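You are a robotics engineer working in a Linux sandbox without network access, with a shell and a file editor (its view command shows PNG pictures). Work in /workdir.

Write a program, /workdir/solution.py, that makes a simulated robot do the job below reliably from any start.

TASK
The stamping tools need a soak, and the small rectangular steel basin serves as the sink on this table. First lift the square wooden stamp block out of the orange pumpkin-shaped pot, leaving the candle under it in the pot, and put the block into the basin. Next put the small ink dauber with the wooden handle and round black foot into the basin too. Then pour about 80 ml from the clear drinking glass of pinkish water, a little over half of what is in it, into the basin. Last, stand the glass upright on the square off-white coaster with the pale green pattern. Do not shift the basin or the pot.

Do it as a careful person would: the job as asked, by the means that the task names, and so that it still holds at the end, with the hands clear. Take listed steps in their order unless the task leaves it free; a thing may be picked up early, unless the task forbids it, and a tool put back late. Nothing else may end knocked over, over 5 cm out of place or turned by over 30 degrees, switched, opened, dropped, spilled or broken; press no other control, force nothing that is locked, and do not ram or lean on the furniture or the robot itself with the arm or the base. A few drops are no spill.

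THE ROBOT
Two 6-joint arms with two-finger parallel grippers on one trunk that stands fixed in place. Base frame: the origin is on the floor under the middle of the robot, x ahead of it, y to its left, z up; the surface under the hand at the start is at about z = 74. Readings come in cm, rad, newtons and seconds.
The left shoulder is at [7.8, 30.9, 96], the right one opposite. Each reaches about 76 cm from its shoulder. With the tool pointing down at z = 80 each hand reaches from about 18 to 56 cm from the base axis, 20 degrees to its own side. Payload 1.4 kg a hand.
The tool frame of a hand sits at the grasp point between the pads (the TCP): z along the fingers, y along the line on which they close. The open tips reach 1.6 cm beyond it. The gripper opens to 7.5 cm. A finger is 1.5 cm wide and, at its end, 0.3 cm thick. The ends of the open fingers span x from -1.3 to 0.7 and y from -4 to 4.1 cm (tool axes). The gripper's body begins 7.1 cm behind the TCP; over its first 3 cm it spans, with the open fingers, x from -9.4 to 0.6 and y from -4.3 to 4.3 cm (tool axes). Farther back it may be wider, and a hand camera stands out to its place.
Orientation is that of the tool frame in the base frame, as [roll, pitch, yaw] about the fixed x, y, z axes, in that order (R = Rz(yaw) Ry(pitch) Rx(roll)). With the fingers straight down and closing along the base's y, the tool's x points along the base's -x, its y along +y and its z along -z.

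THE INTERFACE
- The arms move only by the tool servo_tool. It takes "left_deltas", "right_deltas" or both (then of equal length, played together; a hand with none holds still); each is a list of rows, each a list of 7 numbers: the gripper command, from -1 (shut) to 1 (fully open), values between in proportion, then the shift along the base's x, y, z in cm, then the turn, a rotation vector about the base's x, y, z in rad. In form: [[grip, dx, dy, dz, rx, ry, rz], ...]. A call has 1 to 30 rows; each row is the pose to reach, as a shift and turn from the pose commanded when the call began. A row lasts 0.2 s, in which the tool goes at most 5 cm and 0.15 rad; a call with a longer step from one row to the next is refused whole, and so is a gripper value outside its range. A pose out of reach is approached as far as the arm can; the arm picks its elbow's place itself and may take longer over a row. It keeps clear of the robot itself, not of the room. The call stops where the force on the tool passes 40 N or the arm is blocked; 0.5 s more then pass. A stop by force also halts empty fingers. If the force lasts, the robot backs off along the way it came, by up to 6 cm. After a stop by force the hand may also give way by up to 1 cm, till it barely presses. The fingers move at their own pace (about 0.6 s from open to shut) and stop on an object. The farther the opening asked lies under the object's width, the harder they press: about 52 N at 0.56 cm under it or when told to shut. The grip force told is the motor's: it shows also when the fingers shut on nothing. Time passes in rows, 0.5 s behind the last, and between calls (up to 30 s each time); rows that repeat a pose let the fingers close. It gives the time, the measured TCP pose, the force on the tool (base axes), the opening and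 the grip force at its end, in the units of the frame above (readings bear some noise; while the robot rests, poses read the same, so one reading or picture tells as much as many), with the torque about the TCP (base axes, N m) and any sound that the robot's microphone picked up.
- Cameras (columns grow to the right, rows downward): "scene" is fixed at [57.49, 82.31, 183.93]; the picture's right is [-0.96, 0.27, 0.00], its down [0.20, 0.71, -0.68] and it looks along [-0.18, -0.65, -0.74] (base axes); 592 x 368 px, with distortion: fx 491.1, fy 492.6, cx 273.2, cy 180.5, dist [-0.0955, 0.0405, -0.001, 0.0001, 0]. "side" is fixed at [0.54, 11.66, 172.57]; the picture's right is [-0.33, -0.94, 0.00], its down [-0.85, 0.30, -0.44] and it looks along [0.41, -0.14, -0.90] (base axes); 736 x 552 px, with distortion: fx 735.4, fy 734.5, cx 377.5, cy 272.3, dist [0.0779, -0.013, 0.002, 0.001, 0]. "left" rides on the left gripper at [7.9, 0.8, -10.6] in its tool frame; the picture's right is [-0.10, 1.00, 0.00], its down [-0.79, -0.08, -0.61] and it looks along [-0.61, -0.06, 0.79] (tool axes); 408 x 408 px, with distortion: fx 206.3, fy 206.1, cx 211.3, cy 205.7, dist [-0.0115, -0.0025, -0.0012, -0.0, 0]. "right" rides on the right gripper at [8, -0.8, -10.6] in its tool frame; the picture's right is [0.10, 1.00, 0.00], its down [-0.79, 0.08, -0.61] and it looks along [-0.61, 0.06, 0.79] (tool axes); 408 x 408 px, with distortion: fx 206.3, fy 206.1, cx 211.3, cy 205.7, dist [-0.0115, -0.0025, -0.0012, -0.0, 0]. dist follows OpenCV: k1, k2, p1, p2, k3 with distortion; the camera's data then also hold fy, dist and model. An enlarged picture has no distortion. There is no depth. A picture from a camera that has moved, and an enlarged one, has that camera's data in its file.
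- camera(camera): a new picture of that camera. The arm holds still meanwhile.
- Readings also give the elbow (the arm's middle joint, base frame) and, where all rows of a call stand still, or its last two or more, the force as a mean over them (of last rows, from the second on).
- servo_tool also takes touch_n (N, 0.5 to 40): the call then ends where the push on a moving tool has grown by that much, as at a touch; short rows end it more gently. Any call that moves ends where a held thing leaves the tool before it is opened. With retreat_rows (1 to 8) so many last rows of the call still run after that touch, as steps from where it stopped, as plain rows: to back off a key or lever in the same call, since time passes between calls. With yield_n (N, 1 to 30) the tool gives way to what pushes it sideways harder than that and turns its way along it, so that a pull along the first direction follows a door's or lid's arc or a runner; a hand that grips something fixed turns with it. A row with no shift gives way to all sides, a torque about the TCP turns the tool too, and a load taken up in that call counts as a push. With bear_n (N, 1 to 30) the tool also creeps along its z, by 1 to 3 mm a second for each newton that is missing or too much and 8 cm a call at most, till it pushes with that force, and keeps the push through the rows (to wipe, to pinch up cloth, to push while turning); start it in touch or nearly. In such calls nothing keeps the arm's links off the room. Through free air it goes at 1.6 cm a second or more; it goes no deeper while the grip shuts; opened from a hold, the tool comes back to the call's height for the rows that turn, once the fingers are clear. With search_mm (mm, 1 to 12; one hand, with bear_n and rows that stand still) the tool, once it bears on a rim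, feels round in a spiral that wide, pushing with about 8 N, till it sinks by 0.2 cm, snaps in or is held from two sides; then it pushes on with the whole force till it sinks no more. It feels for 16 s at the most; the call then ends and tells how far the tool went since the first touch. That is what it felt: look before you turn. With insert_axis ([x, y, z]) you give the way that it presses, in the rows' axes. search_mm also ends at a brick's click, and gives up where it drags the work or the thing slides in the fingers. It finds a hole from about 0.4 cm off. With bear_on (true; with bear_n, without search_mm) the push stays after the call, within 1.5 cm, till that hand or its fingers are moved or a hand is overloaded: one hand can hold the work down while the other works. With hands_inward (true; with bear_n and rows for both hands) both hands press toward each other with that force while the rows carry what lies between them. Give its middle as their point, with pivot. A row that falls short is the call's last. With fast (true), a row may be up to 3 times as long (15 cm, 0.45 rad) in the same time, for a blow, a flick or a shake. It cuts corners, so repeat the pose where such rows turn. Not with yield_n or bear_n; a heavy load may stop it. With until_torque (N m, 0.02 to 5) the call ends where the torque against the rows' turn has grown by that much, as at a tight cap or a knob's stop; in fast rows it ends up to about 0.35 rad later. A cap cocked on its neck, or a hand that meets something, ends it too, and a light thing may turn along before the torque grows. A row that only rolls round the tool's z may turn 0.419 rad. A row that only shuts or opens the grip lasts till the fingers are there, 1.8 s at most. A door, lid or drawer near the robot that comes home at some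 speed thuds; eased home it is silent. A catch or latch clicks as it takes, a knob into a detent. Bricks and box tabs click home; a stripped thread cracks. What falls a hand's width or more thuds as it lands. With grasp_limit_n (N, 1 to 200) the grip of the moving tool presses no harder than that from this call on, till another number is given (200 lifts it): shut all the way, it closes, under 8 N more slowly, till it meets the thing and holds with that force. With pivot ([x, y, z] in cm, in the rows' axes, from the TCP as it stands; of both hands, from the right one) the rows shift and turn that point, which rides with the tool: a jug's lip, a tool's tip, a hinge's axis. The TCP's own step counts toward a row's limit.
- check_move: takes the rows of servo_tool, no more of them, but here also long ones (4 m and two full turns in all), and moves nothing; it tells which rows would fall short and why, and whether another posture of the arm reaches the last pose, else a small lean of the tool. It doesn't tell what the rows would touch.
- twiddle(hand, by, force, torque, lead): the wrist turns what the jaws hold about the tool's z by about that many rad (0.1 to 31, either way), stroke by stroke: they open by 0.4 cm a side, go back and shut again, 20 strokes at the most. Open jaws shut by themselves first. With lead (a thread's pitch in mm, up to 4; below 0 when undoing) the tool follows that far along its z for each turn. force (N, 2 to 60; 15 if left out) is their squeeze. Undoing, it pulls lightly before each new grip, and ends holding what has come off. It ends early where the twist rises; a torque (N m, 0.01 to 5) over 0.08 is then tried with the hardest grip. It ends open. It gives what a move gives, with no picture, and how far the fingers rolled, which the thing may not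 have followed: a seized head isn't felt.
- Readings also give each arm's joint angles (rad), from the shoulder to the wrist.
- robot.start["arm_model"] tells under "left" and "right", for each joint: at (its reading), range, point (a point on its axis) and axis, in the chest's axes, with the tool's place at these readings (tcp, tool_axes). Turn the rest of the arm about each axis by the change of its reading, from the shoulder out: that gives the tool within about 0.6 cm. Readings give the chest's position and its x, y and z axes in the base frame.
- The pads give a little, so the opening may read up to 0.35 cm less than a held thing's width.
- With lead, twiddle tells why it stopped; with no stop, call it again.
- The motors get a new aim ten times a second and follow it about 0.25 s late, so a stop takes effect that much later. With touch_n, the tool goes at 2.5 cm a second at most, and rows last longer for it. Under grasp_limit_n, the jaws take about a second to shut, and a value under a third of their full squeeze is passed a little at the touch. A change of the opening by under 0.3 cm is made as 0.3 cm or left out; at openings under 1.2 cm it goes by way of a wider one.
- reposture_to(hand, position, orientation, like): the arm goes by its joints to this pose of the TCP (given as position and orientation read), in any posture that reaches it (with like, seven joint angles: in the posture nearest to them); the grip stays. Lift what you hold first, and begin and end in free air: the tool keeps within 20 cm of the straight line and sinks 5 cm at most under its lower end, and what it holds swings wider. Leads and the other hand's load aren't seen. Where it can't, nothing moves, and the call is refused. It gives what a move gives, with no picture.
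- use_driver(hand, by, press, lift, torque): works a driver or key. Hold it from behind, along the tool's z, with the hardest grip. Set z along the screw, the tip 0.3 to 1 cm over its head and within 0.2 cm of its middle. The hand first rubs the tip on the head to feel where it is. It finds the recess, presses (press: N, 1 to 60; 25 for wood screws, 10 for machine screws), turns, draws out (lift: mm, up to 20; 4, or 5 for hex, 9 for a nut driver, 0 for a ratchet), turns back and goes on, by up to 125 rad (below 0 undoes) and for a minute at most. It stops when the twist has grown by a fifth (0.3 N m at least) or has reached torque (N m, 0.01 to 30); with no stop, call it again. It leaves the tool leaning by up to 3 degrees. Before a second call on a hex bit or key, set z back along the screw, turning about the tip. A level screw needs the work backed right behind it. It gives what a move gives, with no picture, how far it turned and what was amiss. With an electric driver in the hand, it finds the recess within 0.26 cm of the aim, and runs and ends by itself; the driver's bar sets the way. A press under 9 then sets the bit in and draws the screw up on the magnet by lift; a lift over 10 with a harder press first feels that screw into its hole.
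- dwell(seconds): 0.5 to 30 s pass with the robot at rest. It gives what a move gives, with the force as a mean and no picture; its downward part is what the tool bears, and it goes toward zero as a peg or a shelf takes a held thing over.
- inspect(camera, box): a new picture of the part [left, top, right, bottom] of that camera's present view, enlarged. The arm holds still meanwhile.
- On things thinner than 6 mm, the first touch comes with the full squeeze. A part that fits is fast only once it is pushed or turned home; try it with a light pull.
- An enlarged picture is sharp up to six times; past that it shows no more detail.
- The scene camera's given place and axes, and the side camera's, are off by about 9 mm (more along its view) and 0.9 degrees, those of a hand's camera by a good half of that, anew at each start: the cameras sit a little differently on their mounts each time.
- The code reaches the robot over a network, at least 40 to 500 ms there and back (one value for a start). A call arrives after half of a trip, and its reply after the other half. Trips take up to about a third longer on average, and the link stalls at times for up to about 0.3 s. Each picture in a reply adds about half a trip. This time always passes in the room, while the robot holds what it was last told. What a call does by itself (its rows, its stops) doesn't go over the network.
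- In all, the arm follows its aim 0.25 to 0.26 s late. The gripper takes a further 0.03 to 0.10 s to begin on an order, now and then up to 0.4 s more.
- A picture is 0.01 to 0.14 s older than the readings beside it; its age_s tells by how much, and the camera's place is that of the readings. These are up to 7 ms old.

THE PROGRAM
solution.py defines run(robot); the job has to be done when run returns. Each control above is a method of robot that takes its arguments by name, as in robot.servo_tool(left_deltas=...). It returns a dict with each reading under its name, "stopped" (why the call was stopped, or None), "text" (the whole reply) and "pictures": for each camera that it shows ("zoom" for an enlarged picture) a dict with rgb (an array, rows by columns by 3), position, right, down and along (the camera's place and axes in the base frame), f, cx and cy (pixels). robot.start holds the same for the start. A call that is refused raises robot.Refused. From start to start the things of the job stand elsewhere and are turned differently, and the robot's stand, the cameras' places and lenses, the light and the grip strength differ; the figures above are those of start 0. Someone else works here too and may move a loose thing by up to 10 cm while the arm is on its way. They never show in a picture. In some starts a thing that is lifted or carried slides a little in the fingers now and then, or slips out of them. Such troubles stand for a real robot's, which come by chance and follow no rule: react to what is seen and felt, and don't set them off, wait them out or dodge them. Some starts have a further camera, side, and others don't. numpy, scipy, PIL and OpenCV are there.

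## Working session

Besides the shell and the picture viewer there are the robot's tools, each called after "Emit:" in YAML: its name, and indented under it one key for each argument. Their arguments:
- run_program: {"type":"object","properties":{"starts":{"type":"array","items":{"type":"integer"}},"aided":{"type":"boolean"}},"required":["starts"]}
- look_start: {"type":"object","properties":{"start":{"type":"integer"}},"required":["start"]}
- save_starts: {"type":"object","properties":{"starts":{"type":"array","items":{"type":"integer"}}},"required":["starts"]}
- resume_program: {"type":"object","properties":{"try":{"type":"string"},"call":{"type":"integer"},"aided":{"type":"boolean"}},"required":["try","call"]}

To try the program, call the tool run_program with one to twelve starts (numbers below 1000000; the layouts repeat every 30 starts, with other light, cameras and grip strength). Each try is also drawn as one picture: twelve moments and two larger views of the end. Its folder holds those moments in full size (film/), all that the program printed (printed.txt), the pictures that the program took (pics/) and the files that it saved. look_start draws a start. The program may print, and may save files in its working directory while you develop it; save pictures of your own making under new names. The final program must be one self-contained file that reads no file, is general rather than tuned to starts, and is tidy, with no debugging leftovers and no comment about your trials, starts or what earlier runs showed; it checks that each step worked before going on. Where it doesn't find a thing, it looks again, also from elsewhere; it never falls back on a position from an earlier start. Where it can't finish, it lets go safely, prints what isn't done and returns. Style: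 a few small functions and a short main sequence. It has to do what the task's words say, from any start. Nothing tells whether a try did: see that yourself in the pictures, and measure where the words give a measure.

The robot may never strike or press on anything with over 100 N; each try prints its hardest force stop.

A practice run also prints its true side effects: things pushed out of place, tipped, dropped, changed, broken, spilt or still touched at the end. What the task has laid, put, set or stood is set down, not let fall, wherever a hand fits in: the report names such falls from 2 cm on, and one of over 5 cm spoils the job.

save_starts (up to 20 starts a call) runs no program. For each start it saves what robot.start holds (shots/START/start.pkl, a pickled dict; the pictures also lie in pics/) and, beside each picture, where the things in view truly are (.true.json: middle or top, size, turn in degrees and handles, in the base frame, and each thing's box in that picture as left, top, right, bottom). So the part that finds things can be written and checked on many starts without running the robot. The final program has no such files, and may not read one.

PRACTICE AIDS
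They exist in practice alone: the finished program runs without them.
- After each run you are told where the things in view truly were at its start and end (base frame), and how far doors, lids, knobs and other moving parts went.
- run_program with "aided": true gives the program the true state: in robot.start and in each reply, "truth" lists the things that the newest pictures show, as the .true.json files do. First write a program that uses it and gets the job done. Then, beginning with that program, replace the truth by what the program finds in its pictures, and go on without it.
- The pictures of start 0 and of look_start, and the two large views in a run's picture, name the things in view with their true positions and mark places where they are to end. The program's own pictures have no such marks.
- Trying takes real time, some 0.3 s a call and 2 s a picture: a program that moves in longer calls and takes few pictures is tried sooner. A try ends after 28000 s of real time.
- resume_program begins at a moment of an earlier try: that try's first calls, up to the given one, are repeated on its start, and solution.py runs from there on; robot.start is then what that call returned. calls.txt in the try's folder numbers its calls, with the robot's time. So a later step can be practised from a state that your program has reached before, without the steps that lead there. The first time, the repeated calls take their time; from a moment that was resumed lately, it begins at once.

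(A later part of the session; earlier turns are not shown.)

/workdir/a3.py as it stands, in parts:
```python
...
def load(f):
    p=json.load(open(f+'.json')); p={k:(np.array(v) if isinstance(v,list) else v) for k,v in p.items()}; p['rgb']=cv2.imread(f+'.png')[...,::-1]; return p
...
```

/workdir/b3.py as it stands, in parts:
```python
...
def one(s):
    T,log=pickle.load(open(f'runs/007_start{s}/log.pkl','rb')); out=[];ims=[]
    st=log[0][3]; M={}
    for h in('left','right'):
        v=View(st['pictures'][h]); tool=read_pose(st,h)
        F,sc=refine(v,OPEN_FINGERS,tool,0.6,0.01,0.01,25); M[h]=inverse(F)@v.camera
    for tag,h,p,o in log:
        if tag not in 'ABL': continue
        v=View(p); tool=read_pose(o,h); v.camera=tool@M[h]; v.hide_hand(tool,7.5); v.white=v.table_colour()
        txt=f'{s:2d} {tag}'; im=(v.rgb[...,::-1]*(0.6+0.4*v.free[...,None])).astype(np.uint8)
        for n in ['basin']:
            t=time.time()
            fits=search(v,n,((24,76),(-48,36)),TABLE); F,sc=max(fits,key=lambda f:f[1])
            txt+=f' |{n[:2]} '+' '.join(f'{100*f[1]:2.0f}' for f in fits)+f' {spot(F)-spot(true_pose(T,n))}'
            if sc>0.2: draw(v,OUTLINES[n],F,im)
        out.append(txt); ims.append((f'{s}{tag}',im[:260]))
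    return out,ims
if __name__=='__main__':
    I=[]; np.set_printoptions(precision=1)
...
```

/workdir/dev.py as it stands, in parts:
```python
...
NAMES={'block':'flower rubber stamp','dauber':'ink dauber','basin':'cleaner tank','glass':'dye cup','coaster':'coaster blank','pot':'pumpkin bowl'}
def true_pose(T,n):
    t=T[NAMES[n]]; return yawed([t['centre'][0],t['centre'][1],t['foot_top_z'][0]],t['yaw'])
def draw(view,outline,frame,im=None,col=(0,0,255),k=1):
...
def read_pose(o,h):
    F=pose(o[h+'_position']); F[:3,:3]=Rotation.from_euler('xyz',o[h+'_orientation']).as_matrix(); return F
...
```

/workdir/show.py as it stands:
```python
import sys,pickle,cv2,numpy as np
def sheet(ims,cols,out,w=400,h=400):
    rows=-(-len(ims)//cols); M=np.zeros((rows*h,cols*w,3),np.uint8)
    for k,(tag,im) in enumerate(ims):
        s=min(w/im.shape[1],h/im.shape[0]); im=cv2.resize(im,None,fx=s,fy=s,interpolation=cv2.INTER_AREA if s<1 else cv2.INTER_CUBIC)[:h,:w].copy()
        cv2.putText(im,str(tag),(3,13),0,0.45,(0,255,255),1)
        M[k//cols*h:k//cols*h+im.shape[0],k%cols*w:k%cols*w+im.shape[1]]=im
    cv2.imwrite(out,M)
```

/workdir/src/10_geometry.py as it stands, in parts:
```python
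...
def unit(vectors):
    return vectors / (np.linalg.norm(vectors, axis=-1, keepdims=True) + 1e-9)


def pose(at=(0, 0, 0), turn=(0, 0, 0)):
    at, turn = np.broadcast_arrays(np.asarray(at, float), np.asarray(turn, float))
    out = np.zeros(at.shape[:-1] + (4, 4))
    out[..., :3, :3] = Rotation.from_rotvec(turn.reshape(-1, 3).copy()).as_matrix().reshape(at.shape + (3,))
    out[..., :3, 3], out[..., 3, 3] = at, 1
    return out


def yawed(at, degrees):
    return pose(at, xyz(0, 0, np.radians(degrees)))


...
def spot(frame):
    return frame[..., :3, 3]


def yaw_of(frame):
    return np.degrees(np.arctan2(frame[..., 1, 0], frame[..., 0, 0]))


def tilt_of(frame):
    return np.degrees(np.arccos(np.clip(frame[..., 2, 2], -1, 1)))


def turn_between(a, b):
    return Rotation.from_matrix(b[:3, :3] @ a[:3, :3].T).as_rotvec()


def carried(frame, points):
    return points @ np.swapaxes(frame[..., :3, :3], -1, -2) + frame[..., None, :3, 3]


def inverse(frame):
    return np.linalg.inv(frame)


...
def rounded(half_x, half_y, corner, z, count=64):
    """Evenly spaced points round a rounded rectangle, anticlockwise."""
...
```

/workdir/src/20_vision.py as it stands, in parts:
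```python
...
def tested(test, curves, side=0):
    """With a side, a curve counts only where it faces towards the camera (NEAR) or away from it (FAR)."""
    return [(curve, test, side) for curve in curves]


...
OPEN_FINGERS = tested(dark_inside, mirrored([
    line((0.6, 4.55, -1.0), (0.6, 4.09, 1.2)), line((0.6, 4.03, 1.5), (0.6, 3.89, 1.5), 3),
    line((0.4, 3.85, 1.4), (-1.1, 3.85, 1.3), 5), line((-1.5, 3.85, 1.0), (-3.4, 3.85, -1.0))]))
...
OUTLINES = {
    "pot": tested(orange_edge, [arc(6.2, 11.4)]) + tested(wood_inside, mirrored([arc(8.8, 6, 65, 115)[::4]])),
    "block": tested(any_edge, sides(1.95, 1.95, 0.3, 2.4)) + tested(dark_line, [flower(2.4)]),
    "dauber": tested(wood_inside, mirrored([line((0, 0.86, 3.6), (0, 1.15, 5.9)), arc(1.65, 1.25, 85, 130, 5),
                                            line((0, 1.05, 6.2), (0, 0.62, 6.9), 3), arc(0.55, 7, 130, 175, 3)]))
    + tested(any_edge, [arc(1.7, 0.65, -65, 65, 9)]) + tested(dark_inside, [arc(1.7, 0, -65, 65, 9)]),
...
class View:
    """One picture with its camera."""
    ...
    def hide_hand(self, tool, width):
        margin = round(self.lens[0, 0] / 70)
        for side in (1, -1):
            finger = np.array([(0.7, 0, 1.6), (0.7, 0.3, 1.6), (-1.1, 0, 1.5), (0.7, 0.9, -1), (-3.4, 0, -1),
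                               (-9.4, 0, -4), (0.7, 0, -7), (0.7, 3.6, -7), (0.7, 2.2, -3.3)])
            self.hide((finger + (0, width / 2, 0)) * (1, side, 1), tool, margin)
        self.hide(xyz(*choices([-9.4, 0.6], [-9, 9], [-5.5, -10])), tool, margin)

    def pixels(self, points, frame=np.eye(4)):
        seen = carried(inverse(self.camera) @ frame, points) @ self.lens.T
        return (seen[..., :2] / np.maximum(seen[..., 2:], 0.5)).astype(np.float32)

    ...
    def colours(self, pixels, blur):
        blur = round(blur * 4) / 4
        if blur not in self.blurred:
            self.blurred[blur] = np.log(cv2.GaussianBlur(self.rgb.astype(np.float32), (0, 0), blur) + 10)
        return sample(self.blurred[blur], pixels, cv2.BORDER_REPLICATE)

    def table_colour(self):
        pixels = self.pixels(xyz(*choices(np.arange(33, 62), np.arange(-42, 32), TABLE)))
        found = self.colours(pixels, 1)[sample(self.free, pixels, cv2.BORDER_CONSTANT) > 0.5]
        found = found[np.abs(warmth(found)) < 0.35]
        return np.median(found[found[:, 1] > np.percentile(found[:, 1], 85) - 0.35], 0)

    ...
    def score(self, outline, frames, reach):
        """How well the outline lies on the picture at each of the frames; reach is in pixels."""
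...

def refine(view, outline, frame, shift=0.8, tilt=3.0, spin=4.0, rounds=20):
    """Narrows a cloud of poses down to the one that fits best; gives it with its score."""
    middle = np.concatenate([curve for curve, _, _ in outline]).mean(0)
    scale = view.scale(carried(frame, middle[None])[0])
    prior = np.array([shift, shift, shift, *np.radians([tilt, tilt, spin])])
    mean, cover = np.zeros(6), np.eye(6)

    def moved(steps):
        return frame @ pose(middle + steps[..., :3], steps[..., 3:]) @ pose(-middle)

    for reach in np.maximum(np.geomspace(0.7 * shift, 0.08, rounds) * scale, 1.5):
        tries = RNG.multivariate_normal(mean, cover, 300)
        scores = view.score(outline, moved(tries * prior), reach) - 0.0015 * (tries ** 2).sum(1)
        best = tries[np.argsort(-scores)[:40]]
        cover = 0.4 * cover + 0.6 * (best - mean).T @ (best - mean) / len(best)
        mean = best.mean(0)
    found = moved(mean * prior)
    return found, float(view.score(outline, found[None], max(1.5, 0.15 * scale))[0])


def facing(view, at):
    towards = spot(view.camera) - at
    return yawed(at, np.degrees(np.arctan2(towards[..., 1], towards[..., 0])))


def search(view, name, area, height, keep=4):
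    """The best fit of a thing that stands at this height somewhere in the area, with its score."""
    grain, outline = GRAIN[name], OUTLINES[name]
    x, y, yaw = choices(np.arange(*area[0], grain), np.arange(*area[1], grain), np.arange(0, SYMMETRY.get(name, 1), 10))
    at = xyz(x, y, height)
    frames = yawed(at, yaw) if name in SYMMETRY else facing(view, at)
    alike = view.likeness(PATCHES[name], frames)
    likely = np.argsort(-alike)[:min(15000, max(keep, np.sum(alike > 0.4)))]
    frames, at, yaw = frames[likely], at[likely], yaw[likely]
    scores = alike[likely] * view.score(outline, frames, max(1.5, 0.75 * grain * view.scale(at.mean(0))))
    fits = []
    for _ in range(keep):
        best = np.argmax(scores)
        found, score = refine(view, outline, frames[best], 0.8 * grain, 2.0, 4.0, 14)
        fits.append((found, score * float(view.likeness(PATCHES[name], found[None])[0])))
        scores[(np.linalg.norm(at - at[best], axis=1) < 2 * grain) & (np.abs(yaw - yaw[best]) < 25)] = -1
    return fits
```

```bash
cd /workdir && python3 - <<'E'
s=open('src/20_vision.py').read()
a=s.index('def refine('); b=s.index('def facing(')
s=s[:a]+'''def middle_of(outline):
    points = np.concatenate([curve for curve, _, _ in outline])
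    return (points.min(0) + points.max(0)) / 2


def refine(view, outline, frame, shift, turn=(2, 2, 4), rounds=20):
    """Narrows a cloud of poses down to the one that fits best; gives it with its score."""
    middle = middle_of(outline)
    sight = spot(inverse(frame) @ view.camera) - middle
    stretch = shift * np.eye(3) + 0.025 * np.outer(sight, unit(sight))
    scale = view.lens[0, 0] / np.linalg.norm(sight)
    mean, cover = np.zeros(6), np.eye(6)

    def moved(steps):
        return frame @ pose(middle + steps[..., :3] @ stretch, steps[..., 3:] * np.radians(turn)) @ pose(-middle)

    for reach in np.maximum(np.geomspace(0.7 * shift, 0.08, rounds) * scale, 1.5):
        tries = RNG.multivariate_normal(mean, cover, 300)
        best = tries[np.argsort(0.0015 * (tries ** 2).sum(1) - view.score(outline, moved(tries), reach))[:40]]
        cover = 0.4 * cover + 0.6 * (best - mean).T @ (best - mean) / len(best)
        mean = best.mean(0)
    return moved(mean), float(view.score(outline, moved(mean)[None], max(1.5, 0.15 * scale))[0])


'''+s[b:]
s=s.replace("found, score = refine(view, outline, frames[best], 0.8 * grain, 2.0, 4.0, 14)","found, score = refine(view, outline, frames[best], 0.7 * grain, rounds=16)")
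s=s.replace("    return fits\n","    return max(fits, key=lambda fit: fit[1])\n") if "    return fits\n" in s else s.replace("    return fits","    return max(fits, key=lambda fit: fit[1])\n")
open('src/20_vision.py','w').write(s.rstrip()+'\n\n\n')
E
cat > src/30_world.py <<'E'
# ---------------------------------------------------------------- where things are

HANDS = ("left", "right")
# How well a sighting tells a thing's distance (as a share of it), its tilt and its turn (degrees).
SURENESS = {"pot": (0.025, 999, 999), "block": (0.02, 999, 2), "dauber": (0.03, 999, 999),
            "basin": (0.008, 2, 1), "glass": (0.015, 999, 999), "coaster": (0.015, 999, 2)}


def spreads(shift, rise, tilt, spin):
    return np.diag(np.square([shift, shift, rise, *np.radians([tilt, tilt, spin])]))


class World:
    """A Kalman filter over the poses of the things and the errors of the two hands' readings."""

    def __init__(self):
        self.at = {hand: pose() for hand in HANDS}
        self.slots = {name: np.arange(6) + 6 * k for k, name in enumerate([*HANDS, *OUTLINES])}
        self.cover = np.zeros((6 * len(self.slots),) * 2)
        for hand in HANDS:
            self.loosen(hand, spreads(0.6, 0.6, 3, 3))

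    def loosen(self, name, spread):
        self.cover[np.ix_(self.slots[name], self.slots[name])] += spread

    def put(self, name, frame, doubt=10):
        self.at[name] = frame
        self.cover[self.slots[name]] = self.cover[:, self.slots[name]] = 0
        self.loosen(name, spreads(doubt, 0.1, 0, 4 * doubt))

    def sighted(self, name, seen, arm, view):
        """Takes in a thing's pose as a hand's camera saw it; tells whether the thing is newly placed."""
        middle = pose(middle_of(OUTLINES[name]))
        sight = spot(inverse(seen @ middle) @ view.camera)
        share, tilt, spin = SURENESS[name]
        blur = 0.05 + 0.7 * np.linalg.norm(sight) / view.lens[0, 0]
        noise = spreads(blur, blur, tilt, spin)
        noise[:3, :3] += share ** 2 * np.outer(sight, sight)
        slots = np.r_[self.slots[arm.hand], self.slots[name]]

        def gap(step):
            camera = view.read @ self.at[arm.hand] @ pose(step[:3], step[3:6]) @ arm.mount
            thing = self.at[name] @ pose(step[6:9], step[9:]) @ middle
            miss = inverse(seen @ middle) @ view.camera @ inverse(camera) @ thing
            return np.r_[spot(miss), turn_between(pose(), miss)]

        for new in (name not in self.at, True):
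            if new:
                self.put(name, yawed(xyz(*spot(seen)[:2], standing_height(name)), yaw_of(seen)))
            period = PERIOD.get(name, 1)
            self.at[name] = self.at[name] @ yawed((0, 0, 0), period * round((yaw_of(seen) - yaw_of(self.at[name])) / period))
            miss = gap(np.zeros(12))
            slope = np.zeros((6, len(self.cover)))
            slope[:, slots] = np.transpose([(gap(1e-4 * step) - miss) / 1e-4 for step in np.eye(12)])
            trust = inverse(slope @ self.cover @ slope.T + noise)
            if new or miss @ trust @ miss < 40:
                break
        gain = self.cover @ slope.T @ trust
        self.cover -= gain @ slope @ self.cover
        for key in self.at:
            step = -(gain @ miss)[self.slots[key]]
            self.at[key] = self.at[key] @ pose(step[:3], step[3:])
        view.camera = view.read @ self.at[arm.hand] @ arm.mount
        self.last = (miss, miss @ trust @ miss, sight)
        return new


PERIOD = {"block": 90, "basin": 180, "coaster": 90}


def standing_height(name):
    return TABLE + (7.5 if name == "block" else 0)


E
cat > b4.py <<'E'
from dev import *
from multiprocessing import Pool
from types import SimpleNamespace as NS
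cv2.setNumThreads(1)
MIN={'pot':0.45,'basin':0.45,'dauber':0.5,'glass':0.2,'coaster':0.5,'block':0.4}
def one(s):
    T,log=pickle.load(open(f'runs/007_start{s}/log.pkl','rb')); out=[];ims=[];res=[]
    st=log[0][3]; A={}
    for h in HANDS:
        v=View(st['pictures'][h]); tool=read_pose(st,h)
        F,sc=refine(v,OPEN_FINGERS,tool,0.5,(0,0,0),25); A[h]=NS(hand=h,mount=inverse(F)@v.camera,told=inverse(tool)@v.camera)
    W=World(); WT=World()
    for n in NAMES: WT.put(n,true_pose(T,n),0.03)
    for tag,h,p,o in log[1:]:
        v=View(p); a=A[h]; v.read=v.camera@inverse(a.told)
        if tag in 'ABL':
            for w in(W,WT): w.loosen(h,spreads(0.4,0.4,1,1))
        v.camera=v.read@W.at[h]@a.mount; v.hide_hand(v.read@W.at[h],7.5)
        if tag in 'ABL': white=v.table_colour(); names=['dauber','coaster','pot','basin','glass']
        else: names=['basin','dauber','glass'] if 'tank' in tag else ['block']
        v.white=white if tag in 'ABL' else white-0.08
        im=(v.rgb[...,::-1]*(0.6+0.4*v.free[...,None])).astype(np.uint8)
        for n in names:
            area=((24,76),(-48,36))
            if n=='block': c=spot(W.at['pot']); area=((c[0]-4,c[0]+4),(c[1]-4,c[1]+4))
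            F,sc=search(v,n,area,standing_height(n))
            if sc<MIN[n]: continue
            F,_=refine(v,OUTLINES[n],F,0.2,(3,3,3))
            draw(v,OUTLINES[n],F,im)
            rel=inverse(v.camera)@F; cam=v.camera
            v.camera=v.read@WT.at[h]@a.mount; newt=WT.sighted(n,v.camera@rel,a,v)
            v.camera=cam; new=W.sighted(n,F,a,v)
            res.append((tag,h,n,sc,rel,p['f']))
            out.append(f'{s:2d} {tag[:4]:4s} {n:7s} {sc:.2f} new {int(new)}{int(newt)} chi {W.last[1]:5.1f} {WT.last[1]:5.1f}')
        d=np.degrees(turn_between(v.read@WT.at[h],v.read@W.at[h]))
        out.append(f'   {tag[:4]} hand err {d} {spot(v.read@W.at[h])-spot(v.read@WT.at[h])} fix {spot(WT.at[h])} {np.degrees(turn_between(pose(),WT.at[h]))}')
        C=v.read@WT.at[h]@a.mount
        for i,r in enumerate(res):
            if r[0]==tag:
                m=middle_of(OUTLINES[r[2]]); pt=carried(inverse(C)@true_pose(T,r[2]),m[None])[0]; ms=carried(r[4],m[None])[0]
                res[i]=r+(np.linalg.norm(ms)/np.linalg.norm(pt)-1,np.linalg.norm(unit(ms)-unit(pt))*np.linalg.norm(pt),np.degrees(turn_between(true_pose(T,r[2]),C@r[4]@yawed((0,0,0),0))),tilt_of(C@r[4]))
        ims.append((f'{s}{tag}',im))
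    out.append('  things '+' '.join(f'{n[:2]}{spot(W.at[n])[:2]-spot(true_pose(T,n))[:2]}' for n in NAMES if n in W.at))
    return out,ims,res
if __name__=='__main__':
    I=[];R=[]; np.set_printoptions(precision=1)
    for o,ims,r in Pool(2).imap(one,[2,4,8,10,13,20,23,29]): print('\n'.join(x for x in o if x.startswith('  ') or '11' in x[20:30] or 'new 01' in x or len(sys.argv)>1),flush=True); I+=ims; R+=r
    for n in NAMES:
        for z in (0,1):
            a=np.array([[r[3],100*r[6],r[7],r[9]] for r in R if r[2]==n and (r[5]>300)==z])
            if len(a): print(n,'zoom' if z else 'raw',len(a),'score/range%/lat/tilt',a.mean(0).round(2).tolist(),a.std(0).round(2).tolist(),'min',a[:,0].min().round(2))
    sheet([i for i in I if 'flower' in i[0]],4,'v/a.png',330,330)
E
time python3 b4.py
```

```text
 2 A    basin   0.53 new 11 chi  22.3  26.6
   A hand err [-0.  -0.5 -1.6] [ 0.8 -0.4  0.2] fix [ 0.7  0.5 -0.5] [-0.2  1.2 -1.8]
 2 Acle basin   0.48 new 11 chi  60.5  94.9
   Acle hand err [-0.3 -0.9 -2.9] [ 2.9 -0.2  0.3] fix [ 3.1  0.3 -0.1] [-0.2 -2.9 -1.4]
 2 B    basin   0.46 new 11 chi  17.9   8.0
   B hand err [-0.3 -0.6 -1.7] [ 1.6 -0.   0.1] fix [2.5 0.3 0.5] [-0.7 -1.6 -2.3]
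 2 L    glass   0.37 new 01 chi  28.2  14.5
   L hand err [ 1.4 -1.1 -0.5] [ 1.8 -1.2  0.1] fix [1.4 0.6 0. ] [ 1.6 -2.3  0.2]
   Lcle hand err [ 1.  -1.6 -0.7] [ 1.8 -1.2 -0.3] fix [0.9 0.7 0.2] [ 1.6 -1.3  0.1]
   Lflo hand err [ 1.1 -1.4 -1.2] [ 2.1 -1.1 -0.1] fix [1.1 0.3 0. ] [ 1.2 -1.3 -0.4]
  things bl[ 3.3 -0.9] da[ 2.1 -0.8] ba[ 2.9 -1.3] gl[ 2.8 -3.1] co[ 2.1 -0.9] po[ 3.  -0.8]
   A hand err [ 0.4 -1.3 -1.9] [ 0.4  1.  -0.1] fix [ 0.4 -0.9 -0.6] [-0.8  0.4 -1.8]
   Acle hand err [-0.3 -0.6 -1.8] [ 0.6  0.9 -0.1] fix [ 0.6 -0.9 -0.4] [-0.8 -0.1 -1.7]
   B hand err [-0.1  0.1 -1.5] [0.3 0.7 0.1] fix [ 0.4 -0.6 -0.3] [-0.8  0.5 -1.4]
   L hand err [ 0.1 -1.7 -1.9] [ 0.4  0.3 -0.2] fix [-0.2 -0.1 -1.1] [-3.1  2.  -1.4]
   Lcle hand err [ 0.1 -1.5 -2.2] [ 0.8  0.4 -0.2] fix [-0.1 -0.  -0.9] [-3.   1.8 -1.4]
   Lflo hand err [ 0.2 -1.1 -2.5] [ 1.1  0.5 -0. ] fix [ 0.2 -0.2 -0.9] [-3.2  1.4 -1.6]
  things bl[2.  0.2] da[0.6 0. ] ba[ 1.4 -0.6] gl[ 1.  -0.7] co[-0.1  0.4] po[1.6 0.3]
   A hand err [ 0.5 -1.5  0. ] [ 1.   0.2 -0.2] fix [ 0.9 -0.1 -0.1] [-1.4  1.2  0.4]
   Acle hand err [ 0.  -1.3 -0.3] [ 0.9  0.  -0.3] fix [ 0.8  0.  -0.1] [-1.3  1.7  0.3]
   B hand err [ 0.1 -0.8  0.3] [ 0.9 -0.3  0. ] fix [ 0.7 -0.3 -0.5] [-1.9  2.5 -0.8]
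   L hand err [-0.  -1.4 -0. ] [ 0.3 -0.2 -0.1] fix [ 0.4  0.4 -0.1] [-1.3  2.6 -0.4]
   Lcle hand err [ 0.2 -1.3  0.2] [ 0.7 -0.3 -0.2] fix [ 0.3  0.5 -0. ] [-1.1  2.7 -0.2]
   Lflo hand err [ 0.3 -0.9 -0. ] [ 1.1 -0.2  0.1] fix [ 0.6  0.2 -0.1] [-1.4  2.5 -0.5]
  things bl[ 1.7 -0.1] da[ 1.7 -0.3] ba[ 1.8 -0.2] gl[ 1.6 -0.4] co[1.2 0.3] po[ 1.4 -0.2]
10 A    pot     0.64 new 11 chi   7.5  39.8
   A hand err [ 2.2 -1.6  2.1] [0.4 2.5 0. ] fix [ 0.8 -2.6  0.3] [1.3 4.2 2.5]
   Acle hand err [ 1.6 -1.4  1.5] [ 0.7  2.6 -0.1] fix [ 0.9 -2.7  0.2] [1.2 4.1 2.4]
   B hand err [ 0.9 -0.6 -0.5] [0.5 2.4 0.2] fix [ 1.1 -2.1  0.7] [1.3 5.3 1.3]
   L hand err [ 0.8 -1.   0.8] [0.6 2.6 0.6] fix [-0.  -0.3  0.2] [ 1.8 -1.  -1.8]
   Lcle hand err [ 0.5 -1.2  1.1] [0.6 2.7 0.3] fix [-0.  -0.2  0.1] [ 1.8 -1.2 -1.6]
   Lflo hand err [ 0.5 -1.3  1. ] [0.6 2.6 0.2] fix [-0.  -0.2 -0.2] [ 1.6 -1.1 -1.6]
  things bl[1.4 3. ] da[1.5 2.9] ba[1.8 3.2] gl[2.6 2.6] co[2.2 3.1] po[0.8 2.8]
   A hand err [ 1.1  0.3 -0.2] [-0.1  0.5  0.1] fix [-0.1 -0.5 -0.3] [ 2.2  0.7 -0.6]
   Acle hand err [ 0.8  0.3 -0.1] [0.1 0.4 0.1] fix [ 0.1 -0.4 -0.1] [ 2.4  0.2 -0.6]
   B hand err [ 0.8  0.8 -0.2] [0.2 0.9 0.2] fix [ 0.3 -1.  -0.3] [ 0.7  0.6 -1.9]
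   L hand err [ 1.  -0.1 -0.8] [0.4 1.1 0.5] fix [-1.2 -0.3 -0.8] [ 0.5 -3.7  1. ]
   Lcle hand err [ 0.8 -0.1 -1.1] [0.5 1.2 0.4] fix [-1.3 -0.5 -0.8] [ 0.3 -3.4  0.8]
   Lflo hand err [ 1.1  0.3 -1.3] [0.9 1.1 0.6] fix [-0.9 -0.6 -0.9] [ 0.2 -3.8  0.6]
  things bl[1.6 1.2] da[0.5 1.1] ba[0.1 1.3] gl[-0.7  1.3] co[-0.2  1.6] po[1.2 1.3]
20 A    basin   0.57 new 11 chi  21.7  67.2
   A hand err [ 1.4 -3.4 -2.3] [ 1.9  1.2 -0.4] fix [ 2.2 -1.  -0.8] [ 0.  -1.4 -3. ]
20 Acle basin   0.60 new 01 chi  28.9  89.6
   Acle hand err [ 0.5 -2.8 -1.6] [ 3.4  1.6 -0.2] fix [ 3.6 -1.2 -0.9] [-0.4 -3.8 -2.6]
20 B    basin   0.55 new 01 chi  30.3  48.4
20 B    glass   0.32 new 11 chi  69.7  41.7
   B hand err [-2.6 -0.9  1.7] [3.6 1.4 0.4] fix [ 3.3 -1.5 -1.4] [-2.9 -4.8 -1.4]
20 L    basin   0.58 new 11 chi  12.5  26.0
   L hand err [ 3.3 -2.   0.2] [0.7 2.3 0.1] fix [-0.6 -0.9 -1.3] [ 0.6 -4.9  3.2]
   Lcle hand err [ 2.6 -1.1 -0.3] [0.8 2.6 0.3] fix [-1.1 -0.7 -1.4] [ 1.  -3.8  2.9]
20 Lflo block   0.72 new 11 chi   0.0   0.7
   Lflo hand err [ 2.4 -1.2 -0.4] [0.9 2.7 0.1] fix [-1.1 -0.8 -1.5] [ 0.8 -3.7  2.9]
  things bl[2.4 4.2] da[1.7 3.7] ba[1.6 4.7] gl[1.9 4.4] co[5.  0.4] po[2.3 3.8]
   A hand err [-1.4  0.7  0.5] [-0.  -0.8  0.3] fix [-0.3  0.9 -1.4] [-4.1 -6.8  1. ]
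23 Acle basin   0.67 new 11 chi  42.7  66.2
   Acle hand err [-3.2  1.8  2.2] [-0.  -1.4  0.3] fix [-0.   1.4 -0.7] [-3.3 -7.6  1. ]
   B hand err [-2.6  1.9  0.6] [ 0.1 -1.8  0.2] fix [ 0.1  1.7 -1.6] [-2.5 -6.5  0.4]
   L hand err [-2.3  2.5  4.5] [-1.7 -2.6 -0.7] fix [-0.3 -0.1 -0.7] [1.8 2.2 1. ]
   Lcle hand err [-1.9  1.4  4.3] [-2.  -3.2 -0.6] fix [-0.3 -0.1 -0.5] [1.9 2.3 0.7]
   Lflo hand err [-1.5  1.2  4.2] [-2.  -3.4 -0.4] fix [-0.2 -0.2 -0.6] [1.8 2.2 0.6]
  things bl[-3.1 -3.4] da[-0.6 -3.7] ba[-1.8 -4. ] gl[ 1.2 -2.3] co[ 0.2 -3.7] po[-3.6 -3.8]
29 A    glass   0.25 new 11 chi  16.3  35.0
   A hand err [-1.9 -2.   0.2] [ 1.4 -1.  -0.3] fix [ 1.3  1.1 -0.5] [-0.7 -2.8  0.1]
   Acle hand err [-2.3 -1.4  1.6] [ 0.8 -0.9 -0.2] fix [ 0.9  1.1 -0.2] [-0.7 -2.4  0. ]
   B hand err [-0.8 -0.9 -0.1] [ 1.  -0.5  0. ] fix [ 0.4  0.7 -1.3] [-1.4 -2.4 -1.7]
   L hand err [-1.3 -0.2  1.6] [ 0.2 -0.2 -0.3] fix [-0.3 -0.1 -0.5] [ 2.4 -1.1 -1.6]
   Lcle hand err [-1.1 -0.6  1.8] [ 0.8 -0.5 -0.4] fix [-0.1 -0.5 -0.5] [ 2.  -1.4 -2. ]
   Lflo hand err [-0.7 -0.2  1.6] [ 1.  -0.6 -0. ] fix [ 0.2 -0.7 -0.5] [ 1.9 -1.6 -2.3]
  things bl[ 0.9 -0.4] da[ 2.  -1.3] ba[ 1.7 -0.2] gl[ 3.3 -0.4] co[ 2.4 -1.1] po[ 0.3 -0.7]
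block zoom 8 score/range%/lat/tilt [0.84, 3.31, 0.15, 1.78] [0.05, 0.97, 0.18, 0.74] min 0.72
dauber raw 22 score/range%/lat/tilt [0.78, 1.87, 0.36, 2.77] [0.07, 2.43, 0.16, 2.78] min 0.57
dauber zoom 5 score/range%/lat/tilt [0.78, -1.04, 0.27, 2.57] [0.11, 2.64, 0.13, 2.29] min 0.6
basin raw 22 score/range%/lat/tilt [0.61, 1.64, 0.48, 4.04] [0.11, 3.26, 0.69, 2.89] min 0.46
basin zoom 16 score/range%/lat/tilt [0.6, 0.29, 0.36, 2.99] [0.09, 3.69, 0.45, 2.05] min 0.47
glass raw 21 score/range%/lat/tilt [0.4, 1.95, 0.58, 3.46] [0.1, 3.39, 0.61, 1.74] min 0.22
glass zoom 4 score/range%/lat/tilt [0.44, 1.35, 0.35, 1.6] [0.14, 1.54, 0.33, 1.28] min 0.3
coaster raw 15 score/range%/lat/tilt [0.83, -0.19, 0.17, 1.74] [0.02, 0.93, 0.09, 0.88] min 0.8
pot raw 18 score/range%/lat/tilt [0.77, 0.36, 0.41, 5.08] [0.11, 4.1, 0.55, 1.99] min 0.47
real	1m6.599s
user	2m2.083s
sys	0m7.305s
```

```bash
cd /workdir && python3 - <<'E'
from dev import *
for s in [2,4,8,10,13,20,23,29]:
    T,log=pickle.load(open(f'runs/007_start{s}/log.pkl','rb'))
    print(s,[(n[:2],T[NAMES[n]]['size'],T[NAMES[n]]['centre'][:2]) for n in ['basin','glass','block','pot']])
E
sed -i "s/if 'flower' in i\[0\]/if 'tank' in i[0]/" b4.py; python3 b4.py >/dev/null
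```

```text
2 [('ba', [15.0, 10.0, 6.0], [59.5, 1.0]), ('gl', [8.0, 7.8, 9.2], [67.5, -23.8]), ('bl', [4.0, 4.0, 2.4], [47.0, 25.0]), ('po', [18.4, 17.5, 11.6], [47.0, 25.0])]
4 [('ba', [15.0, 10.0, 6.0], [55.8, 1.3]), ('gl', [8.0, 7.8, 9.2], [61.0, -19.4]), ('bl', [4.0, 4.0, 2.4], [42.0, 20.0]), ('po', [18.4, 17.5, 11.6], [42.0, 20.0])]
8 [('ba', [15.0, 10.0, 6.0], [58.0, -8.7]), ('gl', [8.0, 7.8, 9.2], [51.5, -35.8]), ('bl', [4.0, 4.0, 2.4], [42.0, 15.0]), ('po', [18.4, 17.5, 11.6], [42.0, 15.0])]
10 [('ba', [15.0, 10.0, 6.0], [45.5, -4.9]), ('gl', [8.0, 7.8, 9.2], [56.2, -31.7]), ('bl', [4.0, 4.0, 2.4], [42.0, 20.0]), ('po', [18.4, 17.5, 11.6], [42.0, 20.0])]
13 [('ba', [15.0, 10.0, 6.0], [55.8, -4.8]), ('gl', [8.0, 7.8, 9.2], [63.9, -31.3]), ('bl', [4.0, 4.0, 2.4], [47.0, 20.0]), ('po', [18.4, 17.5, 11.6], [47.0, 20.0])]
20 [('ba', [15.0, 10.0, 6.0], [53.4, 1.6]), ('gl', [8.0, 7.8, 9.2], [57.5, -15.5]), ('bl', [4.0, 4.0, 2.4], [42.0, 20.0]), ('po', [18.4, 17.5, 11.6], [42.0, 20.0])]
23 [('ba', [15.0, 10.0, 6.0], [35.5, 0.9]), ('gl', [8.0, 7.8, 9.2], [58.6, -31.1]), ('bl', [4.0, 4.0, 2.4], [42.0, 20.0]), ('po', [18.4, 17.5, 11.6], [42.0, 20.0])]
29 [('ba', [15.0, 10.0, 6.0], [55.9, 3.5]), ('gl', [8.0, 7.8, 9.2], [66.3, -14.7]), ('bl', [4.0, 4.0, 2.4], [47.0, 25.0]), ('po', [18.4, 17.5, 11.6], [47.0, 25.0])]
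```

View /workdir/v/a.png

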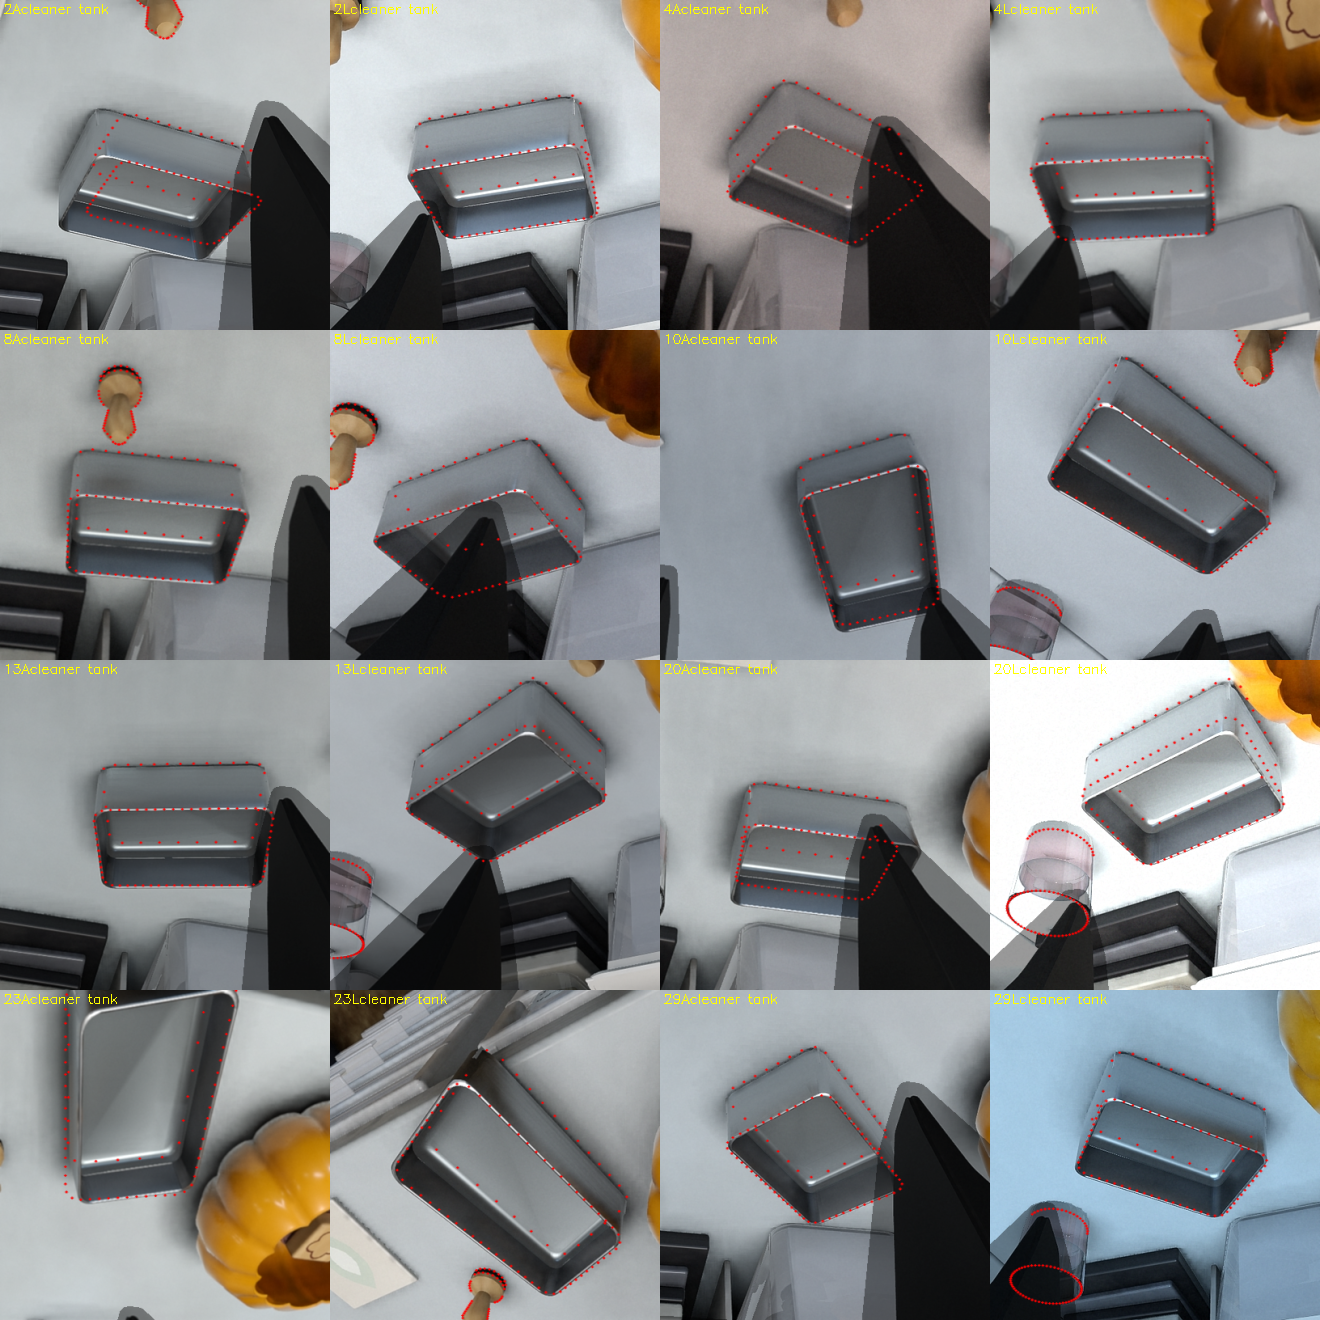

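```bash
cd /workdir && cat > b5.py <<'E'
from dev import *
from multiprocessing import Pool
cv2.setNumThreads(1)
RIM=tested(bright_line,[rounded(7.4,4.9,1.2,6,96)],NEAR)+tested(steel_inside,[rounded(7.5,5.0,1.3,6,96)],FAR)
def one(a):
    s,tg=a
    T,log=pickle.load(open(f'runs/007_start{s}/log.pkl','rb'))
    i=[k for k,l in enumerate(log) if l[0]==tg][0]
    tag,h,p,o=log[i]; v=View(p); v.hide_hand(read_pose(o,h),7.5); v.white=v.table_colour()-0.0
    z=View(log[i+1][2]); z.hide_hand(read_pose(o,h),7.5)
    c=spot(true_pose(T,'basin'))
    F,sc=search(v,'basin',((c[0]-7,c[0]+7),(c[1]-7,c[1]+7)),TABLE)
    F,sc=max([refine(z,RIM,F,sh,(3,3,3),25) for sh in (0.3,0.5,0.7,0.9)],key=lambda f:f[1])
    return z,F,sc,f'{s}{tg}'
R=Pool(2).map(one,[(s,t) for s in [2,4,8,10,13,20,23,29] for t in 'AL'])
pickle.dump([(z.__dict__|{'blurred':{}},F,sc,t) for z,F,sc,t in R],open('v/basinfits.pkl','wb'))
sheet([(t+f' {sc:.2f}',draw(z,RIM,F)) for z,F,sc,t in R],4,'v/a.png',330,330)
def scan(test,side,zs,insets):
    for zz in zs:
        print(f'{zz:4.1f}',' '.join(f'{100*np.mean([z.score(tested(test,[rounded(7.5-d,5-d,1.3,zz)],side),F[None],2.5)[0] for z,F,sc,t in R]):4.0f}' for d in insets))
ins=np.arange(-0.1,0.9,0.1); print('ins ',ins)
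print('foot'); scan(steel_inside,NEAR,np.arange(0,1.3,0.2),ins)
print('floor'); scan(steel_outside,FAR,np.arange(0.6,2.2,0.2),ins)
print('floor line'); scan(bright_line,FAR,np.arange(0,2.2,0.2),ins)
print('rim far'); scan(steel_inside,FAR,np.arange(5.6,6.3,0.1),ins)
print('rim far line'); scan(bright_line,FAR,np.arange(5.8,6.2,0.1),ins)
E
python3 b5.py
```

```text
ins  [-0.1  0.   0.1  0.2  0.3  0.4  0.5  0.6  0.7  0.8]
foot
 0.0   44   24   -4  -21  -30  -39  -43  -44  -37  -35
 0.2   19   -9  -26  -39  -44  -47  -43  -39  -33  -25
 0.4  -14  -32  -44  -49  -49  -43  -38  -30  -20  -11
 0.6  -40  -46  -52  -50  -45  -35  -25  -15   -6   -2
 0.8  -50  -52  -51  -44  -32  -19  -10   -4    1    4
 1.0  -54  -51  -40  -28  -16   -7   -1    3    6    7
 1.2  -48  -36  -23  -12   -5    1    4    6    9   10
floor
 0.6   -1  -11  -16  -17  -16  -14  -12  -12  -11   -6
 0.8   22   14   -1  -10  -15  -18  -18  -15  -13   -8
 1.0   30   26   24   16    2  -11  -15  -16  -17  -16
 1.2   29   30   33   31   28   15    3   -7  -12  -14
 1.4   25   25   28   35   38   34   30   19   10   -2
 1.6   20   22   23   29   35   40   43   41   37   26
 1.8    7   13   20   25   29   34   43   50   54   49
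 2.0    4    4    6   14   24   30   38   47   56   58
floor line
 0.0  -32  -29  -24  -24  -24  -26  -27  -26  -25  -25
 0.2  -31  -34  -35  -26  -23  -24  -26  -26  -24  -24
 0.4  -29  -33  -36  -35  -27  -24  -24  -25  -25  -25
 0.6  -18  -32  -32  -32  -34  -31  -26  -26  -25  -25
 0.8  -25  -19  -21  -30  -31  -32  -30  -29  -30  -27
 1.0  -33  -33  -28  -18  -21  -28  -32  -29  -27  -31
 1.2  -36  -36  -36  -31  -25  -19  -23  -25  -27  -25
 1.4  -33  -38  -40  -37  -36  -29  -26  -20  -22  -20
 1.6  -31  -34  -36  -39  -39  -39  -34  -28  -26  -19
 1.8  -32  -35  -32  -35  -38  -40  -41  -40  -34  -28
 2.0  -31  -35  -34  -33  -33  -38  -39  -40  -40  -36
rim far
 5.6   73   66   55   41   25    8   -2   -9  -11  -12
 5.7   79   74   64   47   29   13    3   -5  -10  -12
 5.8   81   80   73   57   33   17    8   -0   -6   -9
 5.9   81   82   79   65   42   22   12    5   -1   -6
 6.0   79   83   81   71   50   31   18    8    3   -0
 6.1   75   82   82   74   56   40   27   14    7    4
 6.2   67   77   80   74   59   45   36   23   13    7
 6.3   57   69   75   73   60   49   42   31   22   13
rim far line
 5.8  -42  -46  -45  -45  -42  -40  -40  -39  -38  -36
 5.9  -41  -45  -47  -46  -44  -41  -39  -39  -39  -37
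 6.0  -34  -43  -46  -47  -45  -43  -41  -39  -39  -38
 6.1  -32  -37  -44  -47  -46  -44  -43  -40  -39  -38
 6.2  -34  -36  -38  -43  -46  -45  -44  -42  -40  -39
```

View /workdir/v/a.png

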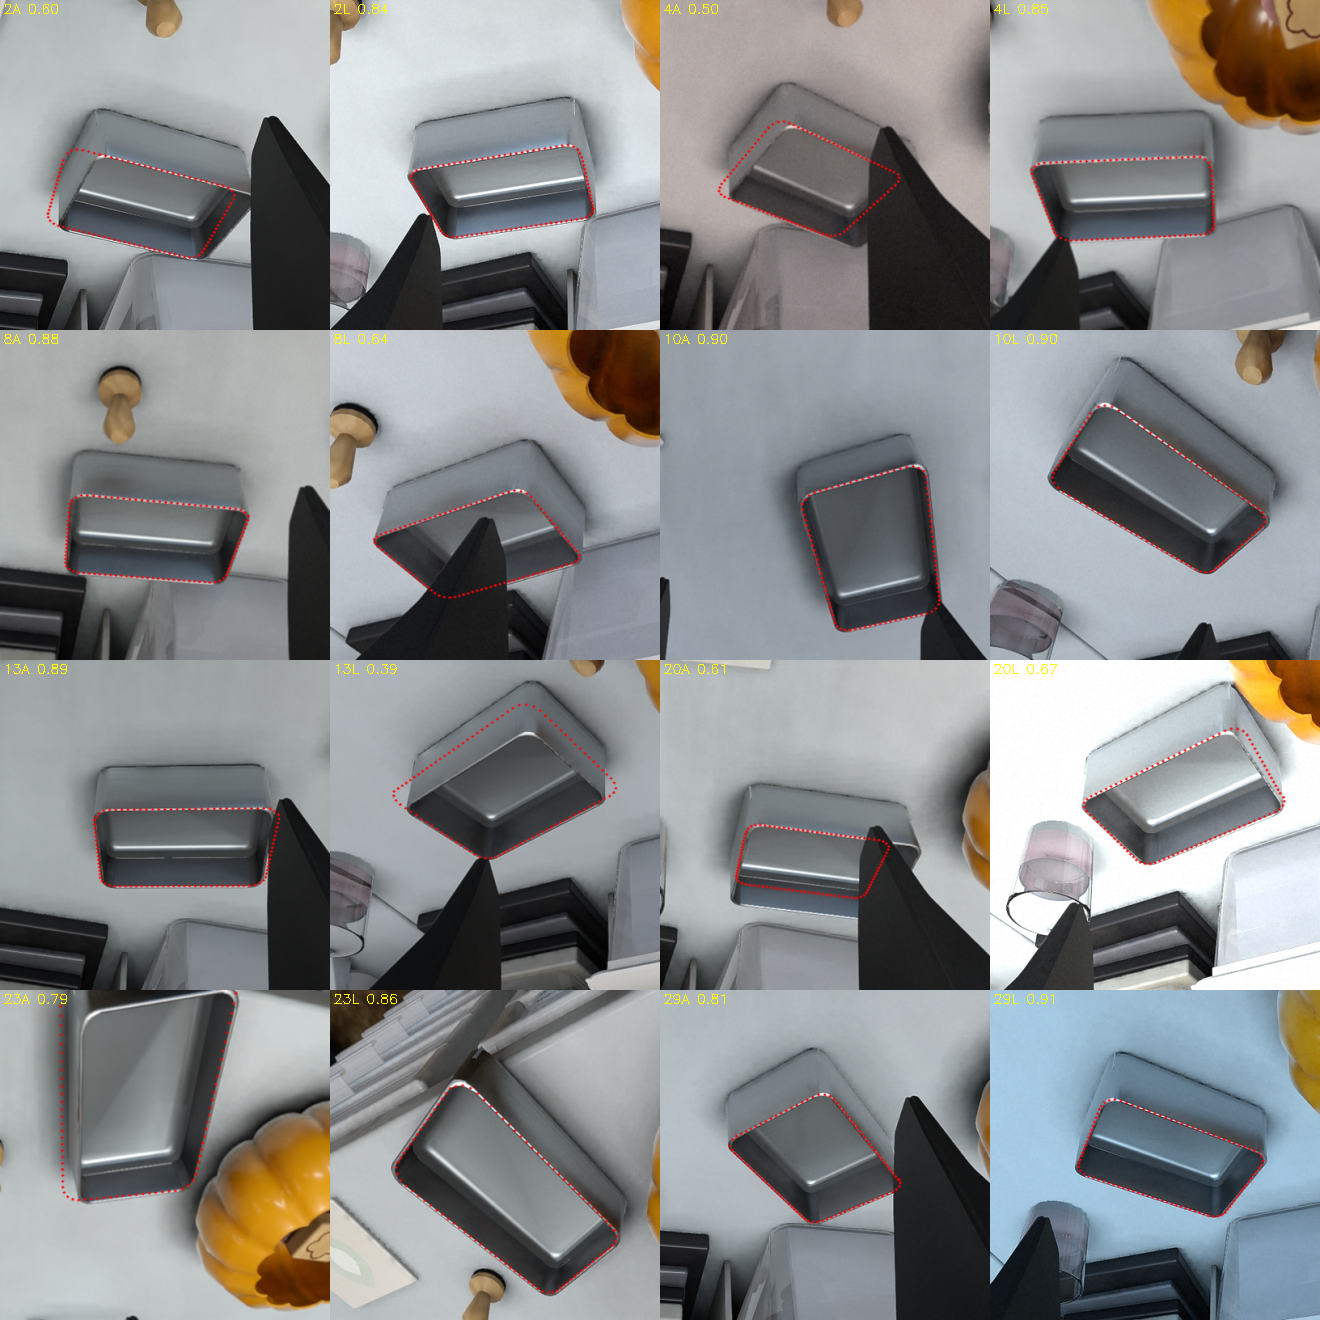

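```bash
cd /workdir && cat > b6.py <<'E'
from dev import *
R=[]
for d,F,sc,t in pickle.load(open('v/basinfits.pkl','rb')):
    z=View.__new__(View); z.__dict__=d
    if sc>0.8: R.append((z,F,sc,t))
def scan(test,side,zs,insets,reach=2.5):
    for zz in zs:
        print(f'{zz:4.1f}',' '.join(f'{100*np.mean([z.score(tested(test,[rounded(7.5-d,5-d,1.3,zz)],side),F[None],reach)[0] for z,F,sc,t in R]):4.0f}' for d in insets))
ins=np.arange(-0.4,0.4,0.1); print('ins ',ins)
print('foot'); scan(steel_inside,NEAR,np.arange(-0.4,0.6,0.2),ins)
ins=np.arange(0,2.1,0.2); print('ins ',ins)
print('floor'); scan(steel_outside,FAR,np.arange(0.8,3.7,0.3),ins,4)
print([round(float(tilt_of(F)),1) for z,F,sc,t in R])
z,F,sc,t=R[5]; print(t)
ims=[]
for z,F,sc,t in R[:8]:
    c=rounded(7.5,5,1.3,0,400); P=c[None]+xyz(0,0,np.arange(6.6,-1,-0.04))[:,None]
    g=np.exp(z.colours(z.pixels(P,F),0.25))-10; im=np.clip(g,0,255).astype(np.uint8)[...,::-1].copy()
    for k in range(7): im[int((6.6-k)/0.04),::8]=(0,0,255)
    ims.append((t,im))
sheet(ims,2,'v/a.png',600,285)
E
python3 b6.py
```

```text
ins  [-0.4 -0.3 -0.2 -0.1 -0.   0.1  0.2  0.3]
foot
-0.4   45   50   55   56   49   44   26    4
-0.2   51   56   60   54   48   25   -2  -19
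 0.0   58   62   60   52   25   -9  -25  -34
 0.2   66   65   54   22  -13  -32  -51  -54
 0.4   70   56   17  -19  -43  -61  -61  -54
ins  [0.  0.2 0.4 0.6 0.8 1.  1.2 1.4 1.6 1.8 2. ]
floor
 0.8   26    6   -1  -11  -22  -20  -12  -10  -13  -16  -19
 1.1   44   37   30    9   -5  -31  -30  -18  -12  -14  -17
 1.4   37   46   56   48   26   -3  -36  -40  -25  -13  -13
 1.7   32   41   58   69   61   38    1  -34  -49  -35  -18
 2.0   22   36   54   69   74   69   45   12  -26  -53  -45
 2.3   12   28   47   64   73   75   68   54   26  -14  -52
 2.6    0   26   44   59   68   73   72   67   57   36   -1
 2.9  -32    9   44   59   63   66   70   71   67   57   44
 3.2  -66  -26   24   55   68   66   63   67   68   64   55
 3.5  -79  -54  -10   32   57   67   67   62   63   63   60
[0.9, 2.1, 2.2, 9.4, 1.9, 2.5, 2.0, 1.9, 4.1]
13A
```

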